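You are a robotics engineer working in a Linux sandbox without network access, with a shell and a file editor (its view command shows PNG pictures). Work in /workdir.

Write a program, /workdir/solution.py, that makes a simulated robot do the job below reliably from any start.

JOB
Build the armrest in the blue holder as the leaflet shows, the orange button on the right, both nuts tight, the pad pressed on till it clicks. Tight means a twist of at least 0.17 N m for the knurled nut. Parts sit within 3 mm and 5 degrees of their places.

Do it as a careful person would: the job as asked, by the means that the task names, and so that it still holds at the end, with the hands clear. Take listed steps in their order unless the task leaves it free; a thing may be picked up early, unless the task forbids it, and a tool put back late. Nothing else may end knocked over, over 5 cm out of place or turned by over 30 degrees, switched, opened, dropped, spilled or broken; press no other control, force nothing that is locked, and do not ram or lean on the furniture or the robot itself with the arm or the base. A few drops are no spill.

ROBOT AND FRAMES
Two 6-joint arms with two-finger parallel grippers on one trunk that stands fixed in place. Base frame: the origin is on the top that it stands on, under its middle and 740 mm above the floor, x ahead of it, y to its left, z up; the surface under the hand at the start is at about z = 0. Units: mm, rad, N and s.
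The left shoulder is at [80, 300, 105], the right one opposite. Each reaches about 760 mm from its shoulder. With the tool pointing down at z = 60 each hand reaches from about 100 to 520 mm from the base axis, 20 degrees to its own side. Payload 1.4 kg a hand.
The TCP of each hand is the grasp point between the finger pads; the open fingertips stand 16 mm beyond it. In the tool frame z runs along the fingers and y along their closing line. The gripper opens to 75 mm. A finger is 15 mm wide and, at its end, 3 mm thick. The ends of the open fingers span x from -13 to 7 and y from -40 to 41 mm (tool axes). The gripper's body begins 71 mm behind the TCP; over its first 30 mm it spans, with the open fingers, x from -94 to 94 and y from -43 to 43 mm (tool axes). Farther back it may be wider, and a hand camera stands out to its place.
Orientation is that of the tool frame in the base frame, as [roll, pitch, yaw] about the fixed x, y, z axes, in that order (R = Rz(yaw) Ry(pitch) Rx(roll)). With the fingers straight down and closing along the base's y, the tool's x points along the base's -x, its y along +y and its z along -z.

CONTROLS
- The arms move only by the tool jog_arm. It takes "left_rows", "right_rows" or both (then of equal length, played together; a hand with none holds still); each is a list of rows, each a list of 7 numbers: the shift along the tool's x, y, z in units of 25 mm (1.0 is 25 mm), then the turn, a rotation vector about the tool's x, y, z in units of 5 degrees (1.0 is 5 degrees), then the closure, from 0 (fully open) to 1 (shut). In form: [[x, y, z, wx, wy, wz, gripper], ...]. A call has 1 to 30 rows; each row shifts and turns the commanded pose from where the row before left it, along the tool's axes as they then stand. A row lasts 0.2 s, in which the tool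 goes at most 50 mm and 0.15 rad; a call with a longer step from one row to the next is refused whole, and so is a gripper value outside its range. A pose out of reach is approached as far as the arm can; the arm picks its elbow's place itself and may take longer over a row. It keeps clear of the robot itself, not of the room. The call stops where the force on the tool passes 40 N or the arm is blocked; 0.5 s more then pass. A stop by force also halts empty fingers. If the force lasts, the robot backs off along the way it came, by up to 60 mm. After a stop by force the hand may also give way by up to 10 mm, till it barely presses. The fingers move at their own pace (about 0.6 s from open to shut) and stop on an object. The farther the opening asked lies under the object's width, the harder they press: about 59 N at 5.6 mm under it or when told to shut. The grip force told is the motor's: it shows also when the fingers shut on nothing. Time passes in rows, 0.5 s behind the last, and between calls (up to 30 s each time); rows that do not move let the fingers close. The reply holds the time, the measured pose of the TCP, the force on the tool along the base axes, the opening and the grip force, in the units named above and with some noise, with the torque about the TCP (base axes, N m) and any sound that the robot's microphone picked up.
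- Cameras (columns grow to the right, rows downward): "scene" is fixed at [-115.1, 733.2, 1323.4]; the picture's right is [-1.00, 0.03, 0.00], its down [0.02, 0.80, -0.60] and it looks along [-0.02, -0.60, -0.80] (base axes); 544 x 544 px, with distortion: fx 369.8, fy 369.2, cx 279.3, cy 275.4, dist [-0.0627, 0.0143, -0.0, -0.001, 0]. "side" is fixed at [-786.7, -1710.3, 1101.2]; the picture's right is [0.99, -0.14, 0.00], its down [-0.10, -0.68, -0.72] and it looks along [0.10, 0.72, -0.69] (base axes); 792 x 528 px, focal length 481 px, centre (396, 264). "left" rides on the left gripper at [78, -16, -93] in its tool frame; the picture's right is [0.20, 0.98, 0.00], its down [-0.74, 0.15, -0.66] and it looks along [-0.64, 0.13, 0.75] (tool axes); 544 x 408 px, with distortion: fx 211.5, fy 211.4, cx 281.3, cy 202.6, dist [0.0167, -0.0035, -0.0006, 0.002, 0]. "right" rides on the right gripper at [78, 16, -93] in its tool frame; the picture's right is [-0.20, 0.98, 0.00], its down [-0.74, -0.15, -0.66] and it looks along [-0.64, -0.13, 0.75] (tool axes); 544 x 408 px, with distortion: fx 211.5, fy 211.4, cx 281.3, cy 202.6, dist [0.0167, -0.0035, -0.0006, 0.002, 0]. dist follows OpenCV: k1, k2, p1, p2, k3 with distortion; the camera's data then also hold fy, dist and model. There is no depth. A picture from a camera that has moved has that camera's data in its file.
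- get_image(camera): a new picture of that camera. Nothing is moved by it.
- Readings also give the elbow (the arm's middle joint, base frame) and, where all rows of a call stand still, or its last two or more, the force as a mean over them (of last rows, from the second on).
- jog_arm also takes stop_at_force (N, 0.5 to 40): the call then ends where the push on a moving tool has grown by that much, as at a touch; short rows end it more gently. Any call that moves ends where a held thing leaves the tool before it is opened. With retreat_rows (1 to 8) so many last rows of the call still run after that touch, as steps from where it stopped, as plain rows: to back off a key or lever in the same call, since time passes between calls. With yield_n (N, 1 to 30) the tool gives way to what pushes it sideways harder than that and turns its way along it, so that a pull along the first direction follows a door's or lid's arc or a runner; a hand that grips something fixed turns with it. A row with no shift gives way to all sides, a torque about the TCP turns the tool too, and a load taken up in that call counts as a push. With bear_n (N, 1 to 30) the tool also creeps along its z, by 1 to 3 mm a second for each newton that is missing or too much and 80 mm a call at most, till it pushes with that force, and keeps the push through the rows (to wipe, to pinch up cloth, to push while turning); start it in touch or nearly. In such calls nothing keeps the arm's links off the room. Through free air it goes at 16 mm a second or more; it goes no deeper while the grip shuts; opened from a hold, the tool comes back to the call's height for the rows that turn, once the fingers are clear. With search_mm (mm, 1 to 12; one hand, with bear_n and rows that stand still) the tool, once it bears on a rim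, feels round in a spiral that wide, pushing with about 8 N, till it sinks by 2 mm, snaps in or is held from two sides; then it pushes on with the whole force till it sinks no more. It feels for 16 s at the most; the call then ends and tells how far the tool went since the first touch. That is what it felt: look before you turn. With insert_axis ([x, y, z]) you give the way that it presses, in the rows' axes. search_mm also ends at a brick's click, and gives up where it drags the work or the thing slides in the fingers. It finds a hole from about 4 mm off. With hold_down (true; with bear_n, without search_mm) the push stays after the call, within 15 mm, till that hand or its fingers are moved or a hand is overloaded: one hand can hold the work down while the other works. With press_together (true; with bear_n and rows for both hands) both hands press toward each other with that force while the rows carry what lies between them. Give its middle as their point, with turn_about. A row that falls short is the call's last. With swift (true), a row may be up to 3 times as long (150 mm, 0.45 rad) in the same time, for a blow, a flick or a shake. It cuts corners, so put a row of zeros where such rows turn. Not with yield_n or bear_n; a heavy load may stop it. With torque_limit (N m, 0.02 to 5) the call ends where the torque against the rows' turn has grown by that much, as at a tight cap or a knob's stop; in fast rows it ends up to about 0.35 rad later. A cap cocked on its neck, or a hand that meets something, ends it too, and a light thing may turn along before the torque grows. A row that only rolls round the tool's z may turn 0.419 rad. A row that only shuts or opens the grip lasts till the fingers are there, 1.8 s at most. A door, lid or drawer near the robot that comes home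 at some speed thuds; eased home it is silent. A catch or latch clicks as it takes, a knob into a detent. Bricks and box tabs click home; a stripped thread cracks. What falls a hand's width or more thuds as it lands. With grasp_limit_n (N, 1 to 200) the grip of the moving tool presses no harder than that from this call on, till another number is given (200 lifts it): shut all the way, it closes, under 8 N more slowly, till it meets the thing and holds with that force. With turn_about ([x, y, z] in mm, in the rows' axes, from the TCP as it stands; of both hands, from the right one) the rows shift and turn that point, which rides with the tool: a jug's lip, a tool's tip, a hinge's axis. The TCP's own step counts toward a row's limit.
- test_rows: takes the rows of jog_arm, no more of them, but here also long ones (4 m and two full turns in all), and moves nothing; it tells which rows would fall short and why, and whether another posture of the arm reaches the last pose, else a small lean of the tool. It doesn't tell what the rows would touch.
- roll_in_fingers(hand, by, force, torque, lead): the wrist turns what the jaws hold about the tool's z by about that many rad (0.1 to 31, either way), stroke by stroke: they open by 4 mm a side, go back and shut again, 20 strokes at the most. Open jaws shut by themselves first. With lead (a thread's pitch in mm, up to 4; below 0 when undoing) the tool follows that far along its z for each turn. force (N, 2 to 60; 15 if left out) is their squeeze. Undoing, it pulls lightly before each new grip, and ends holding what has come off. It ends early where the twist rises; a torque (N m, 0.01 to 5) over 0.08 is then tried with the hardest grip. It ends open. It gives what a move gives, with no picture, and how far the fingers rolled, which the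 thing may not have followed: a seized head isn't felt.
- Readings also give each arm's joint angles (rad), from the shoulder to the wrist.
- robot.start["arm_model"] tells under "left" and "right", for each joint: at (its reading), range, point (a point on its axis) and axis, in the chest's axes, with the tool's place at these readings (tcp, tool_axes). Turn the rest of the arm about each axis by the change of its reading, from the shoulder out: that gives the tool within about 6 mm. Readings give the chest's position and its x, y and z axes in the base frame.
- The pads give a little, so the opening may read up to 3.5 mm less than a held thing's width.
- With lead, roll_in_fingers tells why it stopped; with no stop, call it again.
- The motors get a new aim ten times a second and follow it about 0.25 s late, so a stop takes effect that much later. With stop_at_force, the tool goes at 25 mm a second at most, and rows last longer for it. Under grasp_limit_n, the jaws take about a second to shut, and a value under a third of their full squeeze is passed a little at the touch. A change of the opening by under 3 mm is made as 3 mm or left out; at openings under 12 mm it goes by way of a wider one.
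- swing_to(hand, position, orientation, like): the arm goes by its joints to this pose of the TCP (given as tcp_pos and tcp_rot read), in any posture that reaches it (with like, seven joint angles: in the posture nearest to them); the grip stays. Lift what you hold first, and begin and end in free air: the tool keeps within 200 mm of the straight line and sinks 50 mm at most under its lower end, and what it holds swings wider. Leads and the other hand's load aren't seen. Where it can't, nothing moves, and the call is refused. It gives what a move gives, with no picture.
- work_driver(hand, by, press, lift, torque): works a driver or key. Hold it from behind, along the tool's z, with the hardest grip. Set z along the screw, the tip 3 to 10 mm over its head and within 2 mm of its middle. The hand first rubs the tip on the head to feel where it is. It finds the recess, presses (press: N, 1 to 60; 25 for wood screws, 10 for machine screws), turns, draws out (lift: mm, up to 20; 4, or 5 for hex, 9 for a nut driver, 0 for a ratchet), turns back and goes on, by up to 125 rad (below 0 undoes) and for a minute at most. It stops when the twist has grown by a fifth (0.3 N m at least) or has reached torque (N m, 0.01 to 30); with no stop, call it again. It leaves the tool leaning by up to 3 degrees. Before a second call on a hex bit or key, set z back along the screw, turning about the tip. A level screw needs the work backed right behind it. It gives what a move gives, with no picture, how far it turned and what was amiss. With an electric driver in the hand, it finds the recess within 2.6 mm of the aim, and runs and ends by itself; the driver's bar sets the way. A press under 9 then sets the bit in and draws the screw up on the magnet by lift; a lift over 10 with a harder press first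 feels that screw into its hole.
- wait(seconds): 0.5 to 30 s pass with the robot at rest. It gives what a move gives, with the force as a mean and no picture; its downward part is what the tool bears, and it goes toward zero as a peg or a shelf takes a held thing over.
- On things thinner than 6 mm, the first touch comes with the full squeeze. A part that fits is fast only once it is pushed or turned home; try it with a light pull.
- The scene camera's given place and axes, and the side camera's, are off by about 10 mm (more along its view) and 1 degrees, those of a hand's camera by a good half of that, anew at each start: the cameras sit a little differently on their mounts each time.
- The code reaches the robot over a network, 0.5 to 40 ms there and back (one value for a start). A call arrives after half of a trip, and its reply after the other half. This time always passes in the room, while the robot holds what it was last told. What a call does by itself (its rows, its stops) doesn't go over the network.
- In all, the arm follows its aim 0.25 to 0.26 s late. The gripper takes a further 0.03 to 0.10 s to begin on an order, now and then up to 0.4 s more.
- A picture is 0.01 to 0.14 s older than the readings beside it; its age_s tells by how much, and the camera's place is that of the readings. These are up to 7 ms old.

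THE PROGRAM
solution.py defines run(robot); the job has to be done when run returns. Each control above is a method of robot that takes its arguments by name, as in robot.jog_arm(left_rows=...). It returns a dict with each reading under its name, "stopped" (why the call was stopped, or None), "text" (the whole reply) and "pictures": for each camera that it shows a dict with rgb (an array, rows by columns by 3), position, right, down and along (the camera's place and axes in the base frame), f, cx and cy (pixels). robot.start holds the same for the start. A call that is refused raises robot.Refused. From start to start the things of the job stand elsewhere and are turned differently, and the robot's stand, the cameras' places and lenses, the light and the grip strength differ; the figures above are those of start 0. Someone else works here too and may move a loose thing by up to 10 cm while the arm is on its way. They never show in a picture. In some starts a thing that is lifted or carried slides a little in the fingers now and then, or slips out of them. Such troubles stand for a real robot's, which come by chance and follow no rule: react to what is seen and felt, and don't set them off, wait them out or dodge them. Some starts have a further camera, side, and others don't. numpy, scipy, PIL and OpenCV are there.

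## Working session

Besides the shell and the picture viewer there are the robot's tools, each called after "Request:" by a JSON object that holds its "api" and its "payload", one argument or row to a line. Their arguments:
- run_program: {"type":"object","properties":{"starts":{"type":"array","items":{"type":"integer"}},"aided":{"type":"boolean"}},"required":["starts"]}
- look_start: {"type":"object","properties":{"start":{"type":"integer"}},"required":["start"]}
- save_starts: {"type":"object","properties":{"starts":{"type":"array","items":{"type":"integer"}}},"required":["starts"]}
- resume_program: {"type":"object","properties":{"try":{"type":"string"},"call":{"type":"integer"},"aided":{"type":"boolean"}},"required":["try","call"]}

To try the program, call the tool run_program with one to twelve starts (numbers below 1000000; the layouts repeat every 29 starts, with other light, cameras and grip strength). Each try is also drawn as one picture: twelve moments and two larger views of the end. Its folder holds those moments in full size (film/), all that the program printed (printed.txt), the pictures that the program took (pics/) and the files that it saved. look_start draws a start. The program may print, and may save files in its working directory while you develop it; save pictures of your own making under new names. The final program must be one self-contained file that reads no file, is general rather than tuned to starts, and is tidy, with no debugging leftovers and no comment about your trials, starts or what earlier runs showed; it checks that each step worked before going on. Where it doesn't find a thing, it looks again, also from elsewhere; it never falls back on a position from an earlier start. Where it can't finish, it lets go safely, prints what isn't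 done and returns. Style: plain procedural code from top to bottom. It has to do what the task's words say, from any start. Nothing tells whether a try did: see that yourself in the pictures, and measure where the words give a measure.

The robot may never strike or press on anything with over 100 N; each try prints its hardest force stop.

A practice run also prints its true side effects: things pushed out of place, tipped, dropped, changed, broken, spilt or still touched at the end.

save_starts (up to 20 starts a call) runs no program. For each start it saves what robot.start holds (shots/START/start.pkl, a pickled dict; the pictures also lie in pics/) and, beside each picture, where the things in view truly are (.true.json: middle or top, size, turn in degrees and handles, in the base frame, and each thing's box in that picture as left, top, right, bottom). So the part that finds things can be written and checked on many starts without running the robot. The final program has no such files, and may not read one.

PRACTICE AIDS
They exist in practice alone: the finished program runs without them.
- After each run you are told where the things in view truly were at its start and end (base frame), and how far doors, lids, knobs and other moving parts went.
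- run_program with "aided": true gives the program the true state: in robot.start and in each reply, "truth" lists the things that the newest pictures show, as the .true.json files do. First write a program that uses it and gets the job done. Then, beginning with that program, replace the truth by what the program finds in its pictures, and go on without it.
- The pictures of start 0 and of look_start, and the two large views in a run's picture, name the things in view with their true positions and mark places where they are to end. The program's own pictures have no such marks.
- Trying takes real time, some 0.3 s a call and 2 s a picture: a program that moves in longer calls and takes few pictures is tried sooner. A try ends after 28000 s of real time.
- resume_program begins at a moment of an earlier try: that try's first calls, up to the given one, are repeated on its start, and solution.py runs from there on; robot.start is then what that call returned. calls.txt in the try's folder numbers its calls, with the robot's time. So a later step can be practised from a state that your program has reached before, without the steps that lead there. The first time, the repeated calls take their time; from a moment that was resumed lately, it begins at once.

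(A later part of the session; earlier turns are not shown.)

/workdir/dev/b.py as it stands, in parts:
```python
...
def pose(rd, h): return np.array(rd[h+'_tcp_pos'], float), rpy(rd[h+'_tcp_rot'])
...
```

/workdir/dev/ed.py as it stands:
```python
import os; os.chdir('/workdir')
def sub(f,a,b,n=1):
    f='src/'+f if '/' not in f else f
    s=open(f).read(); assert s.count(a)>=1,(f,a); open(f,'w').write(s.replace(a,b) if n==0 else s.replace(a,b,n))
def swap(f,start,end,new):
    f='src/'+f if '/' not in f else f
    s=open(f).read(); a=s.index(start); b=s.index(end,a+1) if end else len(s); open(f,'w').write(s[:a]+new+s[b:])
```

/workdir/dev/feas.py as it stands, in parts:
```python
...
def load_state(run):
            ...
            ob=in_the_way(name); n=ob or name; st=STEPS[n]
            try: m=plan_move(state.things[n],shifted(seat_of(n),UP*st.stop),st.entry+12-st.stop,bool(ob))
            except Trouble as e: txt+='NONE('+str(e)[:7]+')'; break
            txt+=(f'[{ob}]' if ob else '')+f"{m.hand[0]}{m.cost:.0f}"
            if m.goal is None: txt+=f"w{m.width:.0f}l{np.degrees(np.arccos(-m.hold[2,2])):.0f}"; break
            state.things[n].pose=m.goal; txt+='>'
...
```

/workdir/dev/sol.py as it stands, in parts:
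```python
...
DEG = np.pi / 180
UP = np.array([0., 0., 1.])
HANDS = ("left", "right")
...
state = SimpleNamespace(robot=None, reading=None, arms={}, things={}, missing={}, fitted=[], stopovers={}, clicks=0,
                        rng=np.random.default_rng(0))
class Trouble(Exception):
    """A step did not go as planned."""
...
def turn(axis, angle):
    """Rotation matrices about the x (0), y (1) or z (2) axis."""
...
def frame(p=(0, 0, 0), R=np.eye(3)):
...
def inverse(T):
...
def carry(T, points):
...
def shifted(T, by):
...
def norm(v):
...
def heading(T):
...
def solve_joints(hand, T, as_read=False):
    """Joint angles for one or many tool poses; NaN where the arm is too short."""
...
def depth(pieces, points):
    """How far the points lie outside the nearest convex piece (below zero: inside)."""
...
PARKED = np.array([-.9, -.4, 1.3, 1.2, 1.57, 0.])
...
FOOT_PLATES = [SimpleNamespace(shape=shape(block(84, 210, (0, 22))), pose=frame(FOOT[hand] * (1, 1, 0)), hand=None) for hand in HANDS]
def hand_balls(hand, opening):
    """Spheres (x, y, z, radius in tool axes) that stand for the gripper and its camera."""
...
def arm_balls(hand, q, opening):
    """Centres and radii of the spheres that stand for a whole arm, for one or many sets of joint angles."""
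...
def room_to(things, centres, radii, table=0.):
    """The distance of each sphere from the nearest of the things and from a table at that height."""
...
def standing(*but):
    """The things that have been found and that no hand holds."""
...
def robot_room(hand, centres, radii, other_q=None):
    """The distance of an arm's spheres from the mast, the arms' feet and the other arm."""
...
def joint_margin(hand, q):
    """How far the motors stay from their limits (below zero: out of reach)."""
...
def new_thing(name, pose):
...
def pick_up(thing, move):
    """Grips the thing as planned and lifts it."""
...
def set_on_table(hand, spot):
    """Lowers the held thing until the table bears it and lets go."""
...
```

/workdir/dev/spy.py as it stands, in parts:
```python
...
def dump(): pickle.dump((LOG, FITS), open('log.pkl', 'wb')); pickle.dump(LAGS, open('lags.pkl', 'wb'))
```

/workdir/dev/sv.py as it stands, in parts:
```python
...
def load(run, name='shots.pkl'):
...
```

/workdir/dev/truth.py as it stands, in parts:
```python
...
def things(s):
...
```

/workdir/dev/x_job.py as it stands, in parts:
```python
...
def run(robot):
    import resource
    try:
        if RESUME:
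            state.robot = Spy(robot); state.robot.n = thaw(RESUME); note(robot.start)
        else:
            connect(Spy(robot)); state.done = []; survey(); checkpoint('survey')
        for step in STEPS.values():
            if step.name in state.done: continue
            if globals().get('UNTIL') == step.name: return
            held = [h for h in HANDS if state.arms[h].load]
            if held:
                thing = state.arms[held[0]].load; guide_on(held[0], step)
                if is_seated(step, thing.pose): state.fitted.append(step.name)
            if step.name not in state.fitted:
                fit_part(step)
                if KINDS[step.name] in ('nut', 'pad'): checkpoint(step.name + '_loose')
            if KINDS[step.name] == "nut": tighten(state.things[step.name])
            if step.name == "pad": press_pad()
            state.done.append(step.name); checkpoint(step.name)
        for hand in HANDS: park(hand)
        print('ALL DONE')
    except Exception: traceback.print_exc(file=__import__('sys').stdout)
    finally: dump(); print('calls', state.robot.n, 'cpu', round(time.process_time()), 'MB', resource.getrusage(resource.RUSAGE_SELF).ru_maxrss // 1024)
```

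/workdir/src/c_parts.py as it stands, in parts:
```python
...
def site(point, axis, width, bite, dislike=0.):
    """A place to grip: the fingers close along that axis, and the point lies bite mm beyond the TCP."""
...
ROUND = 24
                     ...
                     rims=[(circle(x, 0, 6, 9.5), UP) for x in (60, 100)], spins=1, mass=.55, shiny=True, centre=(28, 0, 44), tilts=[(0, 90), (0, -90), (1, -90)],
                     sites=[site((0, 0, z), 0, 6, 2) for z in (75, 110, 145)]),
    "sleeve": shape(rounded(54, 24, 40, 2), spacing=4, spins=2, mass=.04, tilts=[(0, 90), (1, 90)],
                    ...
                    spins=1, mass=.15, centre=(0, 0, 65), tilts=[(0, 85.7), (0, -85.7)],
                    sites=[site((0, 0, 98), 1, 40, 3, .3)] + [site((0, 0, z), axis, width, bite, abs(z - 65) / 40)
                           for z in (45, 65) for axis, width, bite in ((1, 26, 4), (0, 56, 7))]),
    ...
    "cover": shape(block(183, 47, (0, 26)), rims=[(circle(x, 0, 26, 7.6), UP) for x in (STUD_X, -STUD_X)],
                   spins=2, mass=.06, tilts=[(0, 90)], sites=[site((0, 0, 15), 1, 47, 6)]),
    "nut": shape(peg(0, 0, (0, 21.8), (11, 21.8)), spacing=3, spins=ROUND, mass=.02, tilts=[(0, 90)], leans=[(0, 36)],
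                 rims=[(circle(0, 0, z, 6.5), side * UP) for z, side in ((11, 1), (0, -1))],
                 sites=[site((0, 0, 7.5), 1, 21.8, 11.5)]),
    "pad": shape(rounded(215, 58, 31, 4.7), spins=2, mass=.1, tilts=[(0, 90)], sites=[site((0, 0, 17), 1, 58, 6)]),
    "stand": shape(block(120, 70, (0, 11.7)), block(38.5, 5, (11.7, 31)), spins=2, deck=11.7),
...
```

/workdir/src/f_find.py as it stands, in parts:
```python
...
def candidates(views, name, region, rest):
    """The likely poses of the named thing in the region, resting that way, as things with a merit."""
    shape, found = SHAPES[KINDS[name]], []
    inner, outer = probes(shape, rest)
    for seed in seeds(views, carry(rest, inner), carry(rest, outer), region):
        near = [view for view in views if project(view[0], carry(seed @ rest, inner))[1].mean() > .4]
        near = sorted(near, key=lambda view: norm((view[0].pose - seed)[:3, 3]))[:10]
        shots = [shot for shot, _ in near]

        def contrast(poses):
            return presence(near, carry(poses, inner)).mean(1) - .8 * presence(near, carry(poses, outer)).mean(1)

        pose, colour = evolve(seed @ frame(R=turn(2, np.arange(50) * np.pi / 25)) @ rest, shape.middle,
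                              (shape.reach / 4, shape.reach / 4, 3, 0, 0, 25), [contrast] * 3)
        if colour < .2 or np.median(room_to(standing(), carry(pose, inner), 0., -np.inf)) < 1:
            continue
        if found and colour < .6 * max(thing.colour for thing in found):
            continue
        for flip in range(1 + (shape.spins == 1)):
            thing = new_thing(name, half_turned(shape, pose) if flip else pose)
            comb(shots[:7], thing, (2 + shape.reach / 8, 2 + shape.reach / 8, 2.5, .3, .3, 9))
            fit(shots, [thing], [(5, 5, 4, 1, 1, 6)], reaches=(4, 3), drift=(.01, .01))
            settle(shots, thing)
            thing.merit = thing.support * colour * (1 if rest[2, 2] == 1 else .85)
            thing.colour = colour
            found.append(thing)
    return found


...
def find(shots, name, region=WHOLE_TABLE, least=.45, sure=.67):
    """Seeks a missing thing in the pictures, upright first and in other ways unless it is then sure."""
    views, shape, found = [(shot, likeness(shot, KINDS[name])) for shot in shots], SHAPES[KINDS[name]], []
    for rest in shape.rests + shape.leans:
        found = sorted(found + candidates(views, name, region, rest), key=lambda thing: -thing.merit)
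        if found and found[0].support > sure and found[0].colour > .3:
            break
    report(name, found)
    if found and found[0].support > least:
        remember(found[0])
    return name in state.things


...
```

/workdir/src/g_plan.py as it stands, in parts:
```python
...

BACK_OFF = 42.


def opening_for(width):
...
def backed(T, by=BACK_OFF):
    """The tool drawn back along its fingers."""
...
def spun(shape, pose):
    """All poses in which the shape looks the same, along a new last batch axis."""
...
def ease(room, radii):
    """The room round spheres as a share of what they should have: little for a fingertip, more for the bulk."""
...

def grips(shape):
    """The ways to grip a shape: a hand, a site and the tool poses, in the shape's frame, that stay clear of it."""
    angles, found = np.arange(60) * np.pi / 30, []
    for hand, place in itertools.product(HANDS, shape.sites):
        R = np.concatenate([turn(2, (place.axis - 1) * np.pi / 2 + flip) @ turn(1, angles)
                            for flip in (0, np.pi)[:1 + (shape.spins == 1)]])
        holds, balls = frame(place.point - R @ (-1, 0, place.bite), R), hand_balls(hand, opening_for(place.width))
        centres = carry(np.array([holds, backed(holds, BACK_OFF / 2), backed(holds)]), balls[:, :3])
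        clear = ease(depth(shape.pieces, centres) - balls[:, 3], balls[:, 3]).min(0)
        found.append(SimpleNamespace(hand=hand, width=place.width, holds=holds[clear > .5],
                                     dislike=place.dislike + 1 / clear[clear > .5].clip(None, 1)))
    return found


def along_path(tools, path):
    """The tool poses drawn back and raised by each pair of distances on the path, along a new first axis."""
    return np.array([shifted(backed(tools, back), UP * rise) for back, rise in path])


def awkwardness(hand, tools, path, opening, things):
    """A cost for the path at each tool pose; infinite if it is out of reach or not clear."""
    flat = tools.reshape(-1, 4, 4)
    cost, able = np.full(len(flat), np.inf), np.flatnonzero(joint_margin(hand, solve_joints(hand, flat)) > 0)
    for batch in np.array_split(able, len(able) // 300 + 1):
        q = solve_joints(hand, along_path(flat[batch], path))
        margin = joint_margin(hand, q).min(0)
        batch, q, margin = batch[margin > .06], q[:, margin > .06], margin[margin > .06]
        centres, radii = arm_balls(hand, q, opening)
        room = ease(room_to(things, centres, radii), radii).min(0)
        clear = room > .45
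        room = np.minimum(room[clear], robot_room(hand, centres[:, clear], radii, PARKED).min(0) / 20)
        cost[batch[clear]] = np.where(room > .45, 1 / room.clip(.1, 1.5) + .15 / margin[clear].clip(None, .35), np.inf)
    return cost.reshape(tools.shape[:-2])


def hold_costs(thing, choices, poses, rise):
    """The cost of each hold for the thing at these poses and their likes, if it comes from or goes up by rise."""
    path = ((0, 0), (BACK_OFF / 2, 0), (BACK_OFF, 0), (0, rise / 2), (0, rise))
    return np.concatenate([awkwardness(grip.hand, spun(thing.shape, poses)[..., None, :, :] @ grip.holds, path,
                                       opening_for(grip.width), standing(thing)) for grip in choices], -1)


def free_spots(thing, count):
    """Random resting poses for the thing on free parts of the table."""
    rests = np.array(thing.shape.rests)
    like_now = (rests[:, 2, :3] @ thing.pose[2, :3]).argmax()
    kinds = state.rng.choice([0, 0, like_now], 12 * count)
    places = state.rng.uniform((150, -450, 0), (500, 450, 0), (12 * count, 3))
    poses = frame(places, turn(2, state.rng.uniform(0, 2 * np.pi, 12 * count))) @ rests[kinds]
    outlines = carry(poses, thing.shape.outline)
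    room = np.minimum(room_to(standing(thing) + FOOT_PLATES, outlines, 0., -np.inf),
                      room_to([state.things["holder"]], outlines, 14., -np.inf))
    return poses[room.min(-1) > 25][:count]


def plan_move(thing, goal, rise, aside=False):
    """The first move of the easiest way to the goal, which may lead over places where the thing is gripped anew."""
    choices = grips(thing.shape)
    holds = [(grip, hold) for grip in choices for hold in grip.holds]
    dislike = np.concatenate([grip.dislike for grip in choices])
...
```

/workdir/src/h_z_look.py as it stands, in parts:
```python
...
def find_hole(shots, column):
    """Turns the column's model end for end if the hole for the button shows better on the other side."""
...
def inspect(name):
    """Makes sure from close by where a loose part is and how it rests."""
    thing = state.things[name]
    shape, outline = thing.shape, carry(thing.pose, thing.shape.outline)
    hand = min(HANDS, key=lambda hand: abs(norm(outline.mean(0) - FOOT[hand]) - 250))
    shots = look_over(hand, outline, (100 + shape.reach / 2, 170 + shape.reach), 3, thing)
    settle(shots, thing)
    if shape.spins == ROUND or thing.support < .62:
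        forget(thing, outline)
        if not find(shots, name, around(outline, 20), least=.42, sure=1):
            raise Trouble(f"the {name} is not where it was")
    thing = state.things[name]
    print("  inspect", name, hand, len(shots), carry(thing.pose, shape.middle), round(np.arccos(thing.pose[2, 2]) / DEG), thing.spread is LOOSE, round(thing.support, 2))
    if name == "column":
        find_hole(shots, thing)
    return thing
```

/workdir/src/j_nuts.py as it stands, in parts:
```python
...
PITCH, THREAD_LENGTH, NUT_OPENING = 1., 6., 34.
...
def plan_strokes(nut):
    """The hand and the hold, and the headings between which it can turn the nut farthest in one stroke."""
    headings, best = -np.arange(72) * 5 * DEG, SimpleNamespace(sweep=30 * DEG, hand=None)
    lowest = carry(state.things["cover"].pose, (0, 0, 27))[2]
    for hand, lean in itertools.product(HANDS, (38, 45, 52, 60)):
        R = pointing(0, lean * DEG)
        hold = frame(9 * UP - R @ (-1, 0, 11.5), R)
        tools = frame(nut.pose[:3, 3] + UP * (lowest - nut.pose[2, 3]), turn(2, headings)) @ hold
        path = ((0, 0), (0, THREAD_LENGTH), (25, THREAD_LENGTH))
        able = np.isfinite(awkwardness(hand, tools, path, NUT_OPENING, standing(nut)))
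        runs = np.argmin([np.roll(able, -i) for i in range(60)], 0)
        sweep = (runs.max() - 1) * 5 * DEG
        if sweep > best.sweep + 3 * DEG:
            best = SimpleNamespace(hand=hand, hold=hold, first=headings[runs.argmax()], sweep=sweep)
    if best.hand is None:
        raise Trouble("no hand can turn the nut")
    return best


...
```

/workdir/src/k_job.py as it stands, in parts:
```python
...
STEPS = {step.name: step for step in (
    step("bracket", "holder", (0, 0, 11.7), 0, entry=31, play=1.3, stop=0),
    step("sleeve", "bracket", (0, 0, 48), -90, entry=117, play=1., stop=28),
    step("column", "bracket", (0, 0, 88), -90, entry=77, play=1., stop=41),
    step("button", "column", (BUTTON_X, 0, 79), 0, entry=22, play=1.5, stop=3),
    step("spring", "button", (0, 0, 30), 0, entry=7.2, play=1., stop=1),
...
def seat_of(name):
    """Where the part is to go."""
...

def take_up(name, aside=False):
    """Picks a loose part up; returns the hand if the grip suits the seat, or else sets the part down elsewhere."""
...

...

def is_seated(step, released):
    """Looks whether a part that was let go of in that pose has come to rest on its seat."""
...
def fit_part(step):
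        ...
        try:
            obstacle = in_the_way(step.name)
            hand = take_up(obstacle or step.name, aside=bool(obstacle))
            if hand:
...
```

```bash
cd /workdir; cat > /tmp/e.py <<'EOF'
import sys; sys.path.insert(0,'/workdir/dev')
from ed import *
swap('g_plan.py','def grips(shape):','def along_path','''def grips(shape):
    """The ways to grip a shape that stay clear of it, as a table of hand, width, dislike and tool pose in the shape's frame."""
    found, closing = [], (turn(2, -np.pi / 2), np.eye(3), turn(0, np.pi / 2))
    for hand, place in itertools.product(HANDS, shape.sites):
        flips = (0, np.pi) if shape.spins == 1 or place.axis == 2 else (0,)
        R = np.concatenate([closing[place.axis] @ turn(2, flip) @ turn(1, np.arange(72) * 5 * DEG) for flip in flips])
        holds, balls = frame(place.point - R @ (-1, 0, place.bite), R), hand_balls(hand, opening_for(place.width))
        centres = carry(np.array([holds, backed(holds, BACK_OFF / 2), backed(holds)]), balls[:, :3])
        clear = ease(depth(shape.pieces, centres) - balls[:, 3], balls[:, 3]).min(0)
        found += [(hand, place.width, place.dislike + 1 / min(room, 1), hold) for room, hold in zip(clear, holds) if room > .5]
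    return np.array(found, [("hand", "U5"), ("width", float), ("dislike", float), ("hold", float, (4, 4))])


''')
swap('g_plan.py','def awkwardness',None,'''def awkwardness(hand, tools, path, opening, things):
    """A cost for the path at each tool pose: over RISKY if it is barely within reach or clear, infinite if it is not."""
    flat = tools.reshape(-1, 4, 4)
    cost = np.full(len(flat), np.inf)
    able = np.flatnonzero(carry(flat, np.array([(86., 0, -104), (-80, 0, -72)]))[..., 2].min(1) > 18)
    able = able[joint_margin(hand, solve_joints(hand, flat[able])) > 0]
    for batch in np.array_split(able, len(able) // 300 + 1):
        q = solve_joints(hand, along_path(flat[batch], path))
        margin = joint_margin(hand, q).min(0)
        batch, q, margin = batch[margin > .03], q[:, margin > .03], margin[margin > .03]
        centres, radii = arm_balls(hand, q, opening)
        room = ease(room_to(things, centres, radii), radii).min(0)
        clear = room > .2
        room = np.minimum(room[clear], robot_room(hand, centres[:, clear], radii, PARKED).min(0) / 20)
        risk = RISKY * (room < .45) + RISKY * (margin[clear] < .06)
        cost[batch[clear]] = np.where(room > .2, 1 / room.clip(.1, 1.5) + .15 / margin[clear].clip(None, .35) + risk, np.inf)
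    return cost.reshape(tools.shape[:-2])


def hold_costs(shape, choices, poses, things, rise=40.):
    """The cost of each grip for a shape at these poses and their likes, if it comes from or goes up by rise."""
    path, likes = ((0, 0), (BACK_OFF / 2, 0), (BACK_OFF, 0), (0, rise / 2), (0, rise)), spun(shape, poses)
    costs = np.zeros(likes.shape[:-2] + choices.shape)
    for hand, width in np.unique(choices[["hand", "width"]]):
        same = (choices["hand"] == hand) & (choices["width"] == width)
        costs[..., same] = awkwardness(hand, likes[..., None, :, :] @ choices["hold"][same], path, opening_for(width), things)
    return costs


def free_spots(thing, count):
    """Random resting poses for the thing on free parts of the table."""
    rests = np.array(thing.shape.rests)
    like_now = (rests[:, 2, :3] @ thing.pose[2, :3]).argmax()
    kinds = state.rng.choice([0, 0, like_now], 12 * count)
    places = state.rng.uniform((130, -470, 0), (540, 470, 0), (12 * count, 3))
    poses = frame(places, turn(2, state.rng.uniform(0, 2 * np.pi, 12 * count))) @ rests[kinds]
    outlines = carry(poses, thing.shape.outline[::3])
    room = np.minimum(room_to(standing(thing) + FOOT_PLATES, outlines, 0., -np.inf),
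                      room_to([state.things["holder"]], outlines, 14., -np.inf))
    return poses[(room.min(-1) > 25) & (norm(outlines[..., :2]).min(-1) > 100)][:count]


def stopovers(thing, choices, ends, things, count):
    """Free spots at which a grip that suits one end of the move (given by its costs there) suits the spot, too."""
    spots, chosen = free_spots(thing, count * 6), []
    for costs in ends:
        able = np.flatnonzero(costs < costs.min() + RISKY / 2)
        few = choices[state.rng.permutation(able)[:max(3, 24 // thing.shape.spins)]]
        chosen += list(np.argsort(hold_costs(thing.shape, few, spots, things).min((1, 2)))[:count // 2])
    return list(spots[np.unique(chosen)])


def plan_move(thing, goal, rise, later):
    """The first move of the easiest way to the goal, which may lead over places where the thing is gripped anew.

    If the things as they will stand later are given, the thing is only to be set aside until then.
    """
    shape, choices, now = thing.shape, grips(thing.shape), standing(thing)
    always = now + [other for other in later if not any(other is present for present in now)]
    taking = hold_costs(shape, choices, thing.pose, now)
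    poses, costs = [thing.pose, goal], [taking.min(0), hold_costs(shape, choices, goal, later or now, rise).min(0)]
    if not np.isfinite(np.min(costs, 1)).all():
        raise Trouble(f"no hand can take the {thing.name} to its seat")
    for count, enough in ((0, 8), (30, 13), (50, 20), (80, 30), (120, np.inf)):
        if count:
            spots = stopovers(thing, choices, costs[:2], always, count // (4 if shape.spins == ROUND else 1))
            spots += state.stopovers.pop(thing.name, [])
            for first in range(0, len(spots), 10):
                costs += list(hold_costs(shape, choices, np.array(spots[first:first + 10]), always).min(1))
            poses += spots
        table = np.array(costs)
        moves = np.array([(row + table + choices["dislike"]).min(1) for row in table])
        moves[1, 0] += np.inf if later else 0
        lengths, onward = dijkstra(moves, indices=1, return_predecessors=True)
        if lengths[0] < enough:
            break
    else:
        raise Trouble(f"no grip on the {thing.name} leads to its seat")
    best = (table[0] + table[onward[0]] + choices["dislike"]).argmin()
    state.stopovers[thing.name] = [poses[onward[onward[0]]]] if onward[onward[0]] > 1 else []
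    hand, width, _, hold = choices[best]
    return SimpleNamespace(hand=str(hand), width=width, hold=spun(shape, np.eye(4))[taking[:, best].argmin()] @ hold,
                           goal=poses[onward[0]] if onward[0] > 1 else None, cost=lengths[0])
''')
sub('g_plan.py','BACK_OFF = 42.\n','BACK_OFF, RISKY = 42., 20.\n')
sub('j_nuts.py','able = np.isfinite(awkwardness(hand, tools, path, NUT_OPENING, standing(nut)))','able = awkwardness(hand, tools, path, NUT_OPENING, standing(nut)) < RISKY')
sub('c_parts.py','sites=[site((0, 0, z), 0, 6, 2) for z in (75, 110, 145)]),','''sites=[site((0, 0, z), 0, 6, 2) for z in (75, 110, 145)] + [site((0, 0, z), 1, 40, 6, 4) for z in (75, 110, 145)]
                     + [site((0, 0, 30), 1, 50, 6, 4), site((35, 0, 4), 1, 50, 12, 5)]),''')
sub('c_parts.py','sites=[site((0, 0, 98), 1, 40, 3, .3)] + [','sites=[site((x, 0, 98), 1, 40, 3, .3 + abs(x) / 30) for x in (0, -25, 25, -55, 55)] + [')
sub('c_parts.py','sites=[site((0, 0, 15), 1, 47, 6)]','sites=[site((x, 0, 15), 1, 47, 6, abs(x) / 30) for x in (0, -30, 30, -60, 60)]')
sub('c_parts.py','sites=[site((0, 0, 17), 1, 58, 6)]','sites=[site((x, 0, 17), 1, 58, 6, abs(x) / 30) for x in (0, -35, 35, -70, 70)]')
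swap('k_job.py','def take_up','def is_seated','''def approach_of(name):
    """Where the hand lets go of a part, and from how far above it comes."""
    step = STEPS[name]
    return shifted(seat_of(name), UP * step.stop), step.entry + 12 - step.stop


def scene_at(name):
    """The other things as they will stand when this part's turn comes."""
    due = [earlier for earlier in list(STEPS)[:list(STEPS).index(name)] if earlier not in state.fitted]
    return [new_thing(thing.name, seat_of(thing.name)) if thing.name in due else thing for thing in standing(state.things[name])]


def take_up(name, aside):
    """Picks a loose part up; returns the hand if the grip suits the seat, or else sets the part down elsewhere."""
    thing = state.things[name]
    move = plan_move(thing, *approach_of(name), scene_at(name) if aside else [])
    print("move", name, move.hand, round(move.cost, 1), move.width, None if move.goal is None else move.goal[:3, 3], move.hold[2, :3])
    pick_up(thing, move)
    if move.goal is None:
        return move.hand
    return set_on_table(move.hand, move.goal)


def risk_of(thing, things):
    """The cost of the easiest grip on a loose part, where it stands or at its seat, whichever is worse."""
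    choices, (goal, rise) = grips(thing.shape), approach_of(thing.name)
    return max(hold_costs(thing.shape, choices, thing.pose, things).min(), hold_costs(thing.shape, choices, goal, things, rise).min())


def in_the_way(name):
    """The name of a loose part that has to be moved first, since it hinders this one or would be shut in later."""
    thing = state.things[name]
    loose = [other for other in standing(thing) if other.name in STEPS and other.name not in state.fitted]
    path = shifted(seat_of(name), UP * np.linspace(0, STEPS[name].entry + 12, 4)[:, None])
    hindered = risk_of(thing, standing(thing)) > RISKY
    for other in loose:
        choices = grips(other.shape)
        now, later = (hold_costs(other.shape, choices, other.pose, things).min() for things in (standing(other), scene_at(other.name)))
        if np.isfinite(now) and (room_to([other], carry(path, thing.shape.outline), 0., -np.inf).min() < 12 or later > now + RISKY
                                 or hindered and risk_of(thing, standing(thing, other)) < RISKY):
            return other.name
    return None


''')
sub('k_job.py','''            obstacle = in_the_way(step.name)
''','''            inspect(step.name)
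            obstacle = in_the_way(step.name)
            if obstacle:
                inspect(obstacle)
''')
sub('h_z_look.py','''        find_hole(shots, thing)
    return thing
''','''        find_hole(shots, thing)
''')
sub('dev/feas.py','''try: m=plan_move(state.things[n],shifted(seat_of(n),UP*st.stop),st.entry+12-st.stop,bool(ob))''','''try: m=plan_move(state.things[n],*approach_of(n),scene_at(n) if ob else [])''')
sub('dev/feas.py','''txt+=f"w{m.width:.0f}l''','''txt+=f"w{m.width:.0f}x{carry(m.hold,(0,0,6))[0]:.0f}l''')
EOF
python /tmp/e.py; python dev/build.py; cd dev; export OPENBLAS_NUM_THREADS=1
(python feas.py 028_start{0,4,13,17,24,26} > /tmp/f1.txt 2>&1 &) ; timeout 500 python feas.py 029_start{59,60,64,66,69} 030_start129; cat /tmp/f1.txt
```

```text
1 [271.   3.] bra:[button]r7>l7>r3w6x0l65 sle:r4w54x-0l45 col:l4w40x2l50 but:r3w28x4l45 spr:l3w11x-3l40 cov:r4w47x-1l40 fir:r9>r5w22x-0l35/r100 sec:l4w22x-4l40/l105 pad:r4w58x1l45 32s 168
2 [ 278. -103.] bra:r6>l3w6x0l70 sle:l5w24x-10l45 col:l10>l7>l4w40x2l50 but:r4w28x4l50 spr:l4w11x0l85 cov:l4w47x1l40 fir:r5w22x4l35/r80 sec:r6w22x-1l30/l110 pad:r8>l4w58x-1l45 30s 168
6 [277. 200.] bra:l4w6x-0l40 sle:l5w54x-0l40 col:l9>r6w40x53l50 but:r3w28x-2l50 spr:l3w11x-3l40 cov:r6w47x61l45 fir:l5w22x1l35/r110 sec:l3w22x-1l55/l65 pad:r6w58x-71l45 20s 172
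8 [274.  -3.] bra:l7w40x-1l50 sle:l4w54x-0l45 col:l32>r4w40x-2l50 but:r3w28x-3l50 spr:l4w11x-5l45 cov:r4w47x-1l40 fir:r5w22x-1l35/r100 sec:r3w22x1l55/l100 pad:r4w58x-1l40 35s 240
11 [266.   0.] bra:l10w40x1l20 sle:r4w54x-0l45 col:l11>r7>r4w40x-2l50 but:r3w28x-2l45 spr:l3w11x-0l40 cov:r4w47x1l40 fir:r29w22x-1l45/r105 sec:NONE(no hand)/l100 pad:r4w58x-1l40 36s 240
13 [274. 101.] bra:l6>r3w6x0l70 sle:l7>l4w54x-0l45 col:l12>l8>r4w40x-2l50 but:r3w28x-3l40 spr:l3w11x-4l40 cov:r4w47x-1l40 fir:r9>r5w22x-2l35/r115 sec:NONE(no hand)/l80 pad:r4w58x-1l45 38s 290
0 [276.  -3.] bra:l8w40x-1l40 sle:l5w54x-0l45 col:l7>r4w40x-2l50 but:l4w28x3l45 spr:r3w11x-4l35 cov:r4w47x-1l40 fir:r8>r5w22x3l35/r100 sec:l5w22x4l40/l100 pad:r4w58x-1l40 27s 161
4 [287. -50.] bra:r4w6x0l35 sle:l5w54x-0l45 col:r9>l4w40x2l50 but:l4w28x3l45 spr:l4w11x-5l40 cov:r4w47x1l40 fir:r8>r5w22x1l35/r95 sec:r3w22x-1l45/l105 pad:r6w58x-1l45 25s 187
13 [274. 100.] bra:l6>r3w6x0l50 sle:r7w54x-0l50 col:l11>l8>r4w40x-2l50 but:r3w28x-1l45 spr:l3w11x-4l40 cov:r4w47x1l40 fir:NONE(no hand)/r115 sec:r9>l5w22x3l35/l80 pad:r4w58x1l45 36s 187
17 [276.  -1.] bra:l10w40x-1l30 sle:r5w24x10l45 col:l4w40x2l50 but:r4w28x-4l50 spr:r3w11x4l40 cov:r7>r3w47x-1l40 fir:r5w22x-3l30/r100 sec:r5w22x-2l35/l100 pad:r4w58x-1l40 21s 305
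24 [ 258. -165.] bra:[pad]r10>r4w6x-0l35 sle:r7>r4w54x-0l40 col:r11>r7>l4w40x2l50 but:r5w28x-1l75 spr:r5w11x3l40 cov:l4w47x1l45 fir:r5w22x3l30/r85 sec:r6w22x-3l30/l90 pad:l6w58x-71l45 40s 305
26 [269. 100.] bra:l4w6x0l45 sle:l4w54x-0l45 col:l10>r5w40x52l75 but:r3w28x4l45 spr:l3w11x3l40 cov:r3w47x-1l40 fir:l4w22x-4l40/r115 sec:l4w22x3l40/l80 pad:r3w58x-1l40 23s 305
```

```bash
cd /workdir/dev; export OPENBLAS_NUM_THREADS=1; cat > diag.py <<'EOF'
from feas import *
def why(thing,pose,rise):
    path=((0,0),(21,0),(42,0),(0,rise/2),(0,rise)); out=[]; G=grips(thing.shape)
    for hand,width in np.unique(G[['hand','width']]):
        tools=(spun(thing.shape,pose)[:,None]@G['hold'][(G['hand']==hand)&(G['width']==width)]).reshape(-1,4,4)
        q=solve_joints(hand,along_path(tools,path)); m=joint_margin(hand,q).min(0); ok=m>-.0
        if not ok.any(): out.append(f'{hand[0]}w{width:.0f}:m{m.max():.2f}'); continue
        c,r=arm_balls(hand,q[:,ok],opening_for(width))
        parts={t.name:ease(room_to([t],c,r,-np.inf),r).min(0) for t in standing(thing)}; parts['table']=ease(room_to([],c,r),r).min(0); parts['robot']=robot_room(hand,c,r,PARKED).min(0)/20
        P=np.array(list(parts.values())); sc=np.minimum(P.min(0)/.45,m[ok]/.06); i=sc.argmax(); t=tools[ok][i]
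        out.append(f'{hand[0]}w{width:.0f}:n{(sc>1).sum()} m{m[ok][i]:.2f} {list(parts)[P[:,i].argmin()]}{P[:,i].min():.2f} l{np.arccos(-t[2,2])/DEG:.0f}')
    return ' | '.join(out)
for a in sys.argv[1:]:
    run,n=a.split(':'); load_state(run); name=[k for k in STEPS if k.startswith(n)][0]
    for k in STEPS:
        if k==name: break
        state.things[k].pose=seat_of(k); state.fitted.append(k)
    t=state.things[name]; st=STEPS[name]
    print(a,carry(t.pose,t.shape.middle).round(),f'y{heading(t.pose)/DEG:.0f} t{np.arccos(t.pose[2,2])/DEG:.0f}', 'in board', carry(inverse(state.things['board'].pose)@t.pose,t.shape.middle).round(1),'\n  take',why(t,t.pose,40),'\n  set ',why(t,*approach_of(name)))
EOF
python diag.py 029_start69:sec 029_start69:fir 030_start129:sec 028_start13:fir; python - <<'EOF'
import json,glob
for s in range(29):
    f=sorted(glob.glob(f'/workdir/shots/{s}/pics/*scene.true.json'))[0]
    t=json.load(open(f)); t=t['things'] if isinstance(t,dict) else t
    print(s,[(x['centre'][2],x['size']) for x in t if 'nut' in x['name']])
EOF
```

```text
029_start69:sec [ 223. -306.    6.] y167 t0 in board [ 74.9 -29.2   7.9] 
  take lw22:n0 m0.22 board-2.44 l40 | rw22:n0 m0.19 board-0.84 l25 
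  set  lw22:n74 m0.44 cover2.96 l45 | rw22:n44 m0.55 cover2.96 l45
029_start69:fir [ 220. -254.   10.] y-88 t39 in board [ 22.4 -29.9  11.5] 
  take lw22:n0 m0.02 table-0.11 l22 | rw22:n4 m0.41 robot0.59 l8 
  set  lw22:n45 m0.54 cover2.96 l45 | rw22:n74 m0.45 cover2.96 l45
030_start129:sec [192. -57.   5.] y88 t0 in board [ 1.1 30.1  5.2] 
  take lw22:n0 m0.59 board-1.06 l20 | rw22:n0 m0.13 board-0.67 l40 
  set  lw22:n43 m0.40 cover2.90 l50 | rw22:n30 m0.45 cover2.90 l50
028_start13:fir [191. -58.   5.] y-2 t0 in board [ 1.7 29.8  5.5] 
  take lw22:n0 m0.66 board-0.99 l25 | rw22:n0 m0.14 board-0.53 l40 
  set  lw22:n53 m0.47 cover2.96 l45 | rw22:n81 m0.51 cover2.96 l45
0 [(6.0, [23.0, 23.0, 11.0]), (6.0, [23.0, 23.0, 11.0])]
1 []
2 []
3 [(6.0, [23.0, 23.0, 11.0]), (14.0, [23.0, 23.0, 11.0])]
4 [(6.0, [23.0, 23.0, 11.0]), (11.0, [23.0, 23.0, 11.0])]
5 [(6.0, [23.0, 23.0, 11.0]), (6.0, [23.0, 23.0, 11.0])]
6 [(12.0, [23.0, 23.0, 11.0]), (6.0, [23.0, 23.0, 11.0])]
7 [(6.0, [23.0, 23.0, 11.0])]
8 [(6.0, [23.0, 23.0, 11.0])]
9 [(6.0, [23.0, 23.0, 11.0])]
10 [(6.0, [23.0, 23.0, 11.0])]
11 []
12 [(6.0, [23.0, 23.0, 11.0])]
13 []
14 [(14.0, [23.0, 23.0, 11.0])]
15 [(14.0, [23.0, 23.0, 11.0]), (6.0, [23.0, 23.0, 11.0])]
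16 [(6.0, [23.0, 23.0, 11.0])]
17 [(6.0, [23.0, 23.0, 11.0]), (6.0, [23.0, 23.0, 11.0])]
18 []
19 [(6.0, [23.0, 23.0, 11.0]), (6.0, [23.0, 23.0, 11.0])]
20 []
21 []
22 []
23 [(6.0, [23.0, 23.0, 11.0]), (6.0, [23.0, 23.0, 11.0])]
24 [(6.0, [23.0, 23.0, 11.0]), (6.0, [23.0, 23.0, 11.0])]
25 [(6.0, [23.0, 23.0, 11.0]), (6.0, [23.0, 23.0, 11.0])]
26 [(6.0, [23.0, 23.0, 11.0])]
27 []
28 [(6.0, [23.0, 23.0, 11.0])]
```

```bash
cd /workdir; cat > /tmp/e.py <<'EOF'
import sys; sys.path.insert(0,'/workdir/dev')
from ed import *
sub('c_parts.py','sites=[site((0, 0, 7.5), 1, 21.8, 11.5)]','sites=[site((0, 0, 7.5), 1, 21.8, 11.5), site((0, 0, 9), 1, 21.8, 12.5, 4)]')
sub('f_find.py','''            thing.merit = thing.support * colour * (1 if rest[2, 2] == 1 else .85)
''','''            sunk = room_to(standing(), carry(thing.pose, inner), 0., -np.inf).min() < -2
            thing.merit = thing.support * colour * (1 if rest[2, 2] == 1 else .85) * (.5 if sunk else 1)
''')
sub('f_find.py','''found[0].colour > .3:''','''found[0].merit > .3 * sure and not found[0].sunk:''')
sub('f_find.py','''            sunk = room_to''','''            thing.sunk = room_to''')
sub('f_find.py','''(.5 if sunk else 1)''','''(.5 if thing.sunk else 1)''')
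sub('f_find.py','''found[0].merit > .3 * sure and''','''found[0].colour > .3 and''')
sub('dev/x_job.py','''    import resource
''','''    import resource, sys, re
    out, sys.stdout = sys.stdout, open('log.txt', 'w', buffering=1)
''')
sub('dev/x_job.py','''    finally: dump(); print(''','''    finally:
        dump(); sys.stdout = out; L = open('log.txt').read().split('\\n')
        print(' / '.join(l.strip().replace('Trying again: the ', '')[:70] for l in L if re.match(r'Trying|   STOP|   SOUND|   SHORT|REFUSED|ALL|.*(Error|Trouble)', l))[-700:])
        print('done', len(state.done), ''')
sub('dev/x_job.py','''    finally:''','''    finally:''')
EOF
python /tmp/e.py; python dev/build.py lib.py spy.py x_job.py; python -c "import ast;ast.parse(open('solution.py').read())"; tail -8 solution.py
```

```text
            state.done.append(step.name); checkpoint(step.name)
        for hand in HANDS: park(hand)
        print('ALL DONE')
    except Exception: traceback.print_exc(file=__import__('sys').stdout)
    finally:
        dump(); sys.stdout = out; L = open('log.txt').read().split('\n')
        print(' / '.join(l.strip().replace('Trying again: the ', '')[:70] for l in L if re.match(r'Trying|   STOP|   SOUND|   SHORT|REFUSED|ALL|.*(Error|Trouble)', l))[-700:])
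        print('done', len(state.done), 'calls', state.robot.n, 'cpu', round(time.process_time()), 'MB', resource.getrusage(resource.RUSAGE_SELF).ru_maxrss // 1024)
```

Request:
{"api": "run_program", "payload": {
  "starts": [116,117,120,122,127,129]
}}

```text
start 116: the program ran to its end; ended at 943 s after 489 calls; force stops 0; side effects: none; picture: runs/031_start116/film.png
truly, at the start (base frame, mm): arm bracket middle [119.0, 5.0, 83.0], turned 143.0 degrees; guide sleeve middle [244.0, 309.0, 20.0], turned -43.0 degrees; arm column middle [459.0, 91.0, 68.0], turned 111.0 degrees; height button middle [197.0, -182.0, 19.0], turned 134.0 degrees; button spring middle [463.0, -51.0, 6.0], turned -73.0 degrees; head cover middle [330.0, -275.0, 13.0], turned -97.0 degrees; knurled nut middle [79.0, -160.0, 6.0], turned -83.0 degrees; knurled nut middle [168.0, -373.0, 6.0], turned 104.0 degrees; arm pad middle [432.0, -257.0, 16.0], turned -85.0 degrees; column stand middle [366.0, 300.0, 16.0], turned -90.0 degrees; fittings board middle [256.0, -230.0, 6.0], turned -90.0 degrees; leaflet middle [612.0, -284.0, 133.0], turned -92.0 degrees
truly, at the end (base frame, mm): arm bracket middle [335.0, 0.0, 95.0], turned -90.0 degrees; guide sleeve middle [277.0, 0.0, 80.0], turned -90.0 degrees; arm column middle [277.0, 0.0, 168.0], turned -90.0 degrees; height button middle [278.0, -47.0, 198.0], turned 137.0 degrees; head cover middle [334.0, -345.0, 13.0], turned -97.0 degrees; knurled nut middle [79.0, -160.0, 6.0], turned -83.0 degrees; knurled nut middle [168.0, -373.0, 6.0], turned 104.0 degrees; arm pad middle [432.0, -257.0, 16.0], turned -85.0 degrees; fittings board middle [256.0, -230.0, 6.0], turned -90.0 degrees; leaflet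 middle [612.0, -284.0, 133.0], turned -92.0 degrees; column stand middle [366.0, 300.0, 16.0], turned -90.0 degrees
spring is not where it was. / spring is not where it was. / Trying again: no hand can take the spring to its seat. / Trying again: no hand can take the spring to its seat. / Trying again: no hand can take the spring to its seat. / Trying again: no hand can take the spring to its seat. / spring is not where it was. / Trying again: no hand can take the spring to its seat. / Trying again: no hand can take the spring to its seat. / Trying again: no hand can take the spring to its seat. / spring is not where it was. / raise Trouble(f"the {step.name} could not be fitted") / <run_path>.Trouble: the spring could not be fitted
done 4 calls 489 cpu 230 MB 916

start 117: the program ran to its end; ended at 2180 s after 1085 calls; force stops 0; side effects: none; picture: runs/031_start117/film.png
truly, at the start (base frame, mm): arm bracket middle [228.0, 346.0, 83.0], turned 124.0 degrees; guide sleeve middle [259.0, 172.0, 20.0], turned 137.0 degrees; arm column middle [442.0, 8.0, 68.0], turned -101.0 degrees; height button middle [282.0, -87.0, 19.0], turned -18.0 degrees; head cover middle [345.0, -235.0, 13.0], turned -100.0 degrees; knurled nut middle [165.0, -157.0, 6.0], turned -122.0 degrees; knurled nut middle [165.0, -273.0, 6.0], turned -65.0 degrees; arm pad middle [449.0, -210.0, 16.0], turned -95.0 degrees; column stand middle [366.0, 300.0, 16.0], turned -90.0 degrees; fittings board middle [256.0, -230.0, 6.0], turned -90.0 degrees; leaflet middle [607.0, -246.0, 133.0], turned -91.0 degrees
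truly, at the end (base frame, mm): arm bracket middle [334.0, 0.0, 95.0], turned -91.0 degrees; guide sleeve middle [276.0, 0.0, 80.0], turned 89.0 degrees; arm column middle [276.0, 1.0, 168.0], turned -91.0 degrees; height button middle [276.0, -46.0, 198.0], turned 74.0 degrees; head cover middle [276.0, 1.0, 211.0], turned -91.0 degrees; knurled nut middle [277.0, 76.0, 229.0], turned -110.0 degrees; knurled nut middle [276.0, -74.0, 229.0], turned 102.0 degrees; arm pad middle [277.0, 1.0, 233.0], turned -91.0 degrees; column stand middle [366.0, 300.0, 16.0], turned -90.0 degrees
button is not where it was. / button is not where it was. / button is not where it was. / sleeve is not where it was. / Trying again: no free way for the left arm. / Trying again: no free way for the left arm. / second nut is not where it was. / second nut is not where it was. / second nut is not where it was. / second nut is not where it was. / second nut is not where it was. / second nut is not where it was. / SOUND 1082 heard: snap / ALL DONE
done 9 calls 1085 cpu 309 MB 917

start 120: the program ran to its end; ended at 546 s after 190 calls; force stops 0; side effects: none; picture: runs/031_start120/film.png
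truly, at the start (base frame, mm): arm bracket middle [195.0, 69.0, 83.0], turned -157.0 degrees; guide sleeve middle [221.0, 286.0, 20.0], turned -147.0 degrees; arm column middle [568.0, 52.0, 68.0], turned 59.0 degrees; button spring middle [432.0, -86.0, 6.0], turned -20.0 degrees; head cover middle [349.0, -266.0, 13.0], turned 87.0 degrees; knurled nut middle [373.0, -139.0, 6.0], turned -45.0 degrees; knurled nut middle [259.0, -371.0, 11.0], turned 15.0 degrees; arm pad middle [437.0, -283.0, 16.0], turned 90.0 degrees; fittings board middle [242.0, -261.0, 6.0], turned -85.0 degrees; leaflet middle [615.0, -390.0, 133.0], turned -90.0 degrees; column stand middle [475.0, 100.0, 16.0], turned -53.0 degrees
truly, at the end (base frame, mm): arm bracket middle [143.0, 211.0, 62.0], turned -159.0 degrees; guide sleeve middle [221.0, 286.0, 20.0], turned -147.0 degrees; arm column middle [568.0, 52.0, 68.0], turned 59.0 degrees; height button middle [112.0, -159.0, 19.0], turned 128.0 degrees; button spring middle [432.0, -86.0, 6.0], turned -20.0 degrees; head cover middle [349.0, -266.0, 13.0], turned 87.0 degrees; knurled nut middle [373.0, -139.0, 6.0], turned -45.0 degrees; knurled nut middle [259.0, -371.0, 11.0], turned 15.0 degrees; arm pad middle [437.0, -283.0, 16.0], turned 90.0 degrees; column stand middle [475.0, 100.0, 16.0], turned -53.0 degrees; fittings board middle [242.0, -261.0, 6.0], turned -85.0 degrees
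ying again: no grip on the bracket leads to its seat. / Trying again: no grip on the bracket leads to its seat. / Trying again: no grip on the bracket leads to its seat. / Trying again: no grip on the bracket leads to its seat. / Trying again: no grip on the bracket leads to its seat. / Trying again: no grip on the bracket leads to its seat. / Trying again: no grip on the bracket leads to its seat. / Trying again: no grip on the bracket leads to its seat. / SHORT 189 out of reach, approached as far as the arm can: row 2 (row 2 / Trying again: no grip on the bracket leads to its seat. / raise Trouble(f"the {step.name} could not be fitted") / <run_path>.Trouble: the bracket could not be fitted
done 0 calls 190 cpu 266 MB 917

start 122: the program ran to its end; ended at 1168 s after 656 calls; force stops 0; side effects: none; picture: runs/031_start122/film.png
truly, at the start (base frame, mm): arm bracket middle [538.0, 230.0, 83.0], turned -78.0 degrees; guide sleeve middle [349.0, 368.0, 20.0], turned -161.0 degrees; arm column middle [173.0, 483.0, 68.0], turned 65.0 degrees; height button middle [172.0, 122.0, 27.0], turned -38.0 degrees; head cover middle [333.0, -47.0, 13.0], turned -83.0 degrees; knurled nut middle [187.0, 9.0, 12.0], turned -50.0 degrees; knurled nut middle [271.0, -218.0, 6.0], turned -99.0 degrees; arm pad middle [437.0, -66.0, 16.0], turned -93.0 degrees; column stand middle [366.0, 500.0, 16.0], turned -90.0 degrees; leaflet middle [604.0, -71.0, 133.0], turned -92.0 degrees; fittings board middle [189.0, 57.0, 6.0], turned -55.0 degrees
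truly, at the end (base frame, mm): arm bracket middle [335.0, 200.0, 95.0], turned -90.0 degrees; guide sleeve middle [277.0, 200.0, 80.0], turned -90.0 degrees; arm column middle [277.0, 200.0, 168.0], turned -90.0 degrees; height button middle [276.0, 153.0, 198.0], turned -34.0 degrees; head cover middle [333.0, -47.0, 13.0], turned -83.0 degrees; knurled nut middle [187.0, 9.0, 12.0], turned -50.0 degrees; knurled nut middle [271.0, -218.0, 6.0], turned -99.0 degrees; arm pad middle [437.0, -66.0, 16.0], turned -93.0 degrees; column stand middle [366.0, 500.0, 16.0], turned -90.0 degrees; fittings board middle [189.0, 57.0, 6.0], turned -55.0 degrees; leaflet middle [604.0, -71.0, 133.0], turned -92.0 degrees
spring is not where it was. / spring is not between the fingers. / spring is not between the fingers. / spring is not between the fingers. / spring is not where it was. / spring is not where it was. / SOUND 509 heard: thud / spring is not where it was. / spring is not where it was. / spring is not where it was. / spring is not where it was. / raise Trouble(f"the {step.name} could not be fitted") / <run_path>.Trouble: the spring could not be fitted
done 4 calls 656 cpu 242 MB 917

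start 127: the program ran to its end; ended at 1977 s after 1169 calls; force stops 0; side effects: none; picture: runs/031_start127/film.png
truly, at the start (base frame, mm): arm bracket middle [243.0, 259.0, 83.0], turned 164.0 degrees; guide sleeve middle [125.0, 4.0, 20.0], turned 30.0 degrees; arm column middle [585.0, 395.0, 18.0], turned 128.0 degrees; height button middle [99.0, -54.0, 19.0], turned 100.0 degrees; head cover middle [340.0, -240.0, 13.0], turned -89.0 degrees; arm pad middle [423.0, -187.0, 16.0], turned -92.0 degrees; column stand middle [470.0, 244.0, 16.0], turned -63.0 degrees; fittings board middle [260.0, -230.0, 6.0], turned -87.0 degrees; leaflet middle [600.0, -209.0, 133.0], turned -88.0 degrees
truly, at the end (base frame, mm): arm bracket middle [335.0, 0.0, 95.0], turned -89.0 degrees; guide sleeve middle [277.0, 0.0, 80.0], turned -89.0 degrees; arm column middle [277.0, 0.0, 168.0], turned -88.0 degrees; height button middle [279.0, -47.0, 197.0], turned 92.0 degrees; head cover middle [277.0, 0.0, 211.0], turned -88.0 degrees; knurled nut middle [231.0, -252.0, 11.0], turned -49.0 degrees; arm pad middle [423.0, -187.0, 16.0], turned -92.0 degrees; column stand middle [470.0, 244.0, 16.0], turned -63.0 degrees; fittings board middle [260.0, -227.0, 6.0], turned -87.0 degrees
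button does not go onto the column. / first nut is not where it was. / first nut is not where it was. / first nut is not where it was. / raise Trouble(f"the {name} is nowhere to be seen") / <run_path>.Trouble: the first nut is nowhere to be seen
done 6 calls 1169 cpu 374 MB 1051

start 129: the program did not end by itself; ended at 876 s after 464 calls; force stops 0; side effects: ar column is still touched; picture: runs/031_start129/film.png
truly, at the start (base frame, mm): arm bracket middle [467.0, 136.0, 83.0], turned 167.0 degrees; guide sleeve middle [202.0, 196.0, 20.0], turned -27.0 degrees; arm column middle [564.0, 459.0, 18.0], turned -41.0 degrees; height button middle [395.0, 41.0, 19.0], turned 173.0 degrees; head cover middle [288.0, -124.0, 13.0], turned -99.0 degrees; arm pad middle [423.0, -124.0, 16.0], turned 88.0 degrees; column stand middle [443.0, 355.0, 16.0], turned -63.0 degrees; leaflet middle [591.0, -157.0, 133.0], turned -91.0 degrees; fittings board middle [166.0, -45.0, 6.0], turned -112.0 degrees
truly, at the end (base frame, mm): arm bracket middle [335.0, 100.0, 95.0], turned -90.0 degrees; guide sleeve middle [277.0, 100.0, 80.0], turned 91.0 degrees; arm column middle [186.0, -470.0, 351.0], turned -53.0 degrees; height button middle [395.0, 41.0, 19.0], turned 173.0 degrees; button spring middle [293.0, 214.0, 6.0], turned 134.0 degrees; head cover middle [288.0, -124.0, 13.0], turned -99.0 degrees; knurled nut middle [192.0, -58.0, 12.0], turned -100.0 degrees; knurled nut middle [104.0, -115.0, 11.0], turned -166.0 degrees; arm pad middle [423.0, -124.0, 16.0], turned 88.0 degrees
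```

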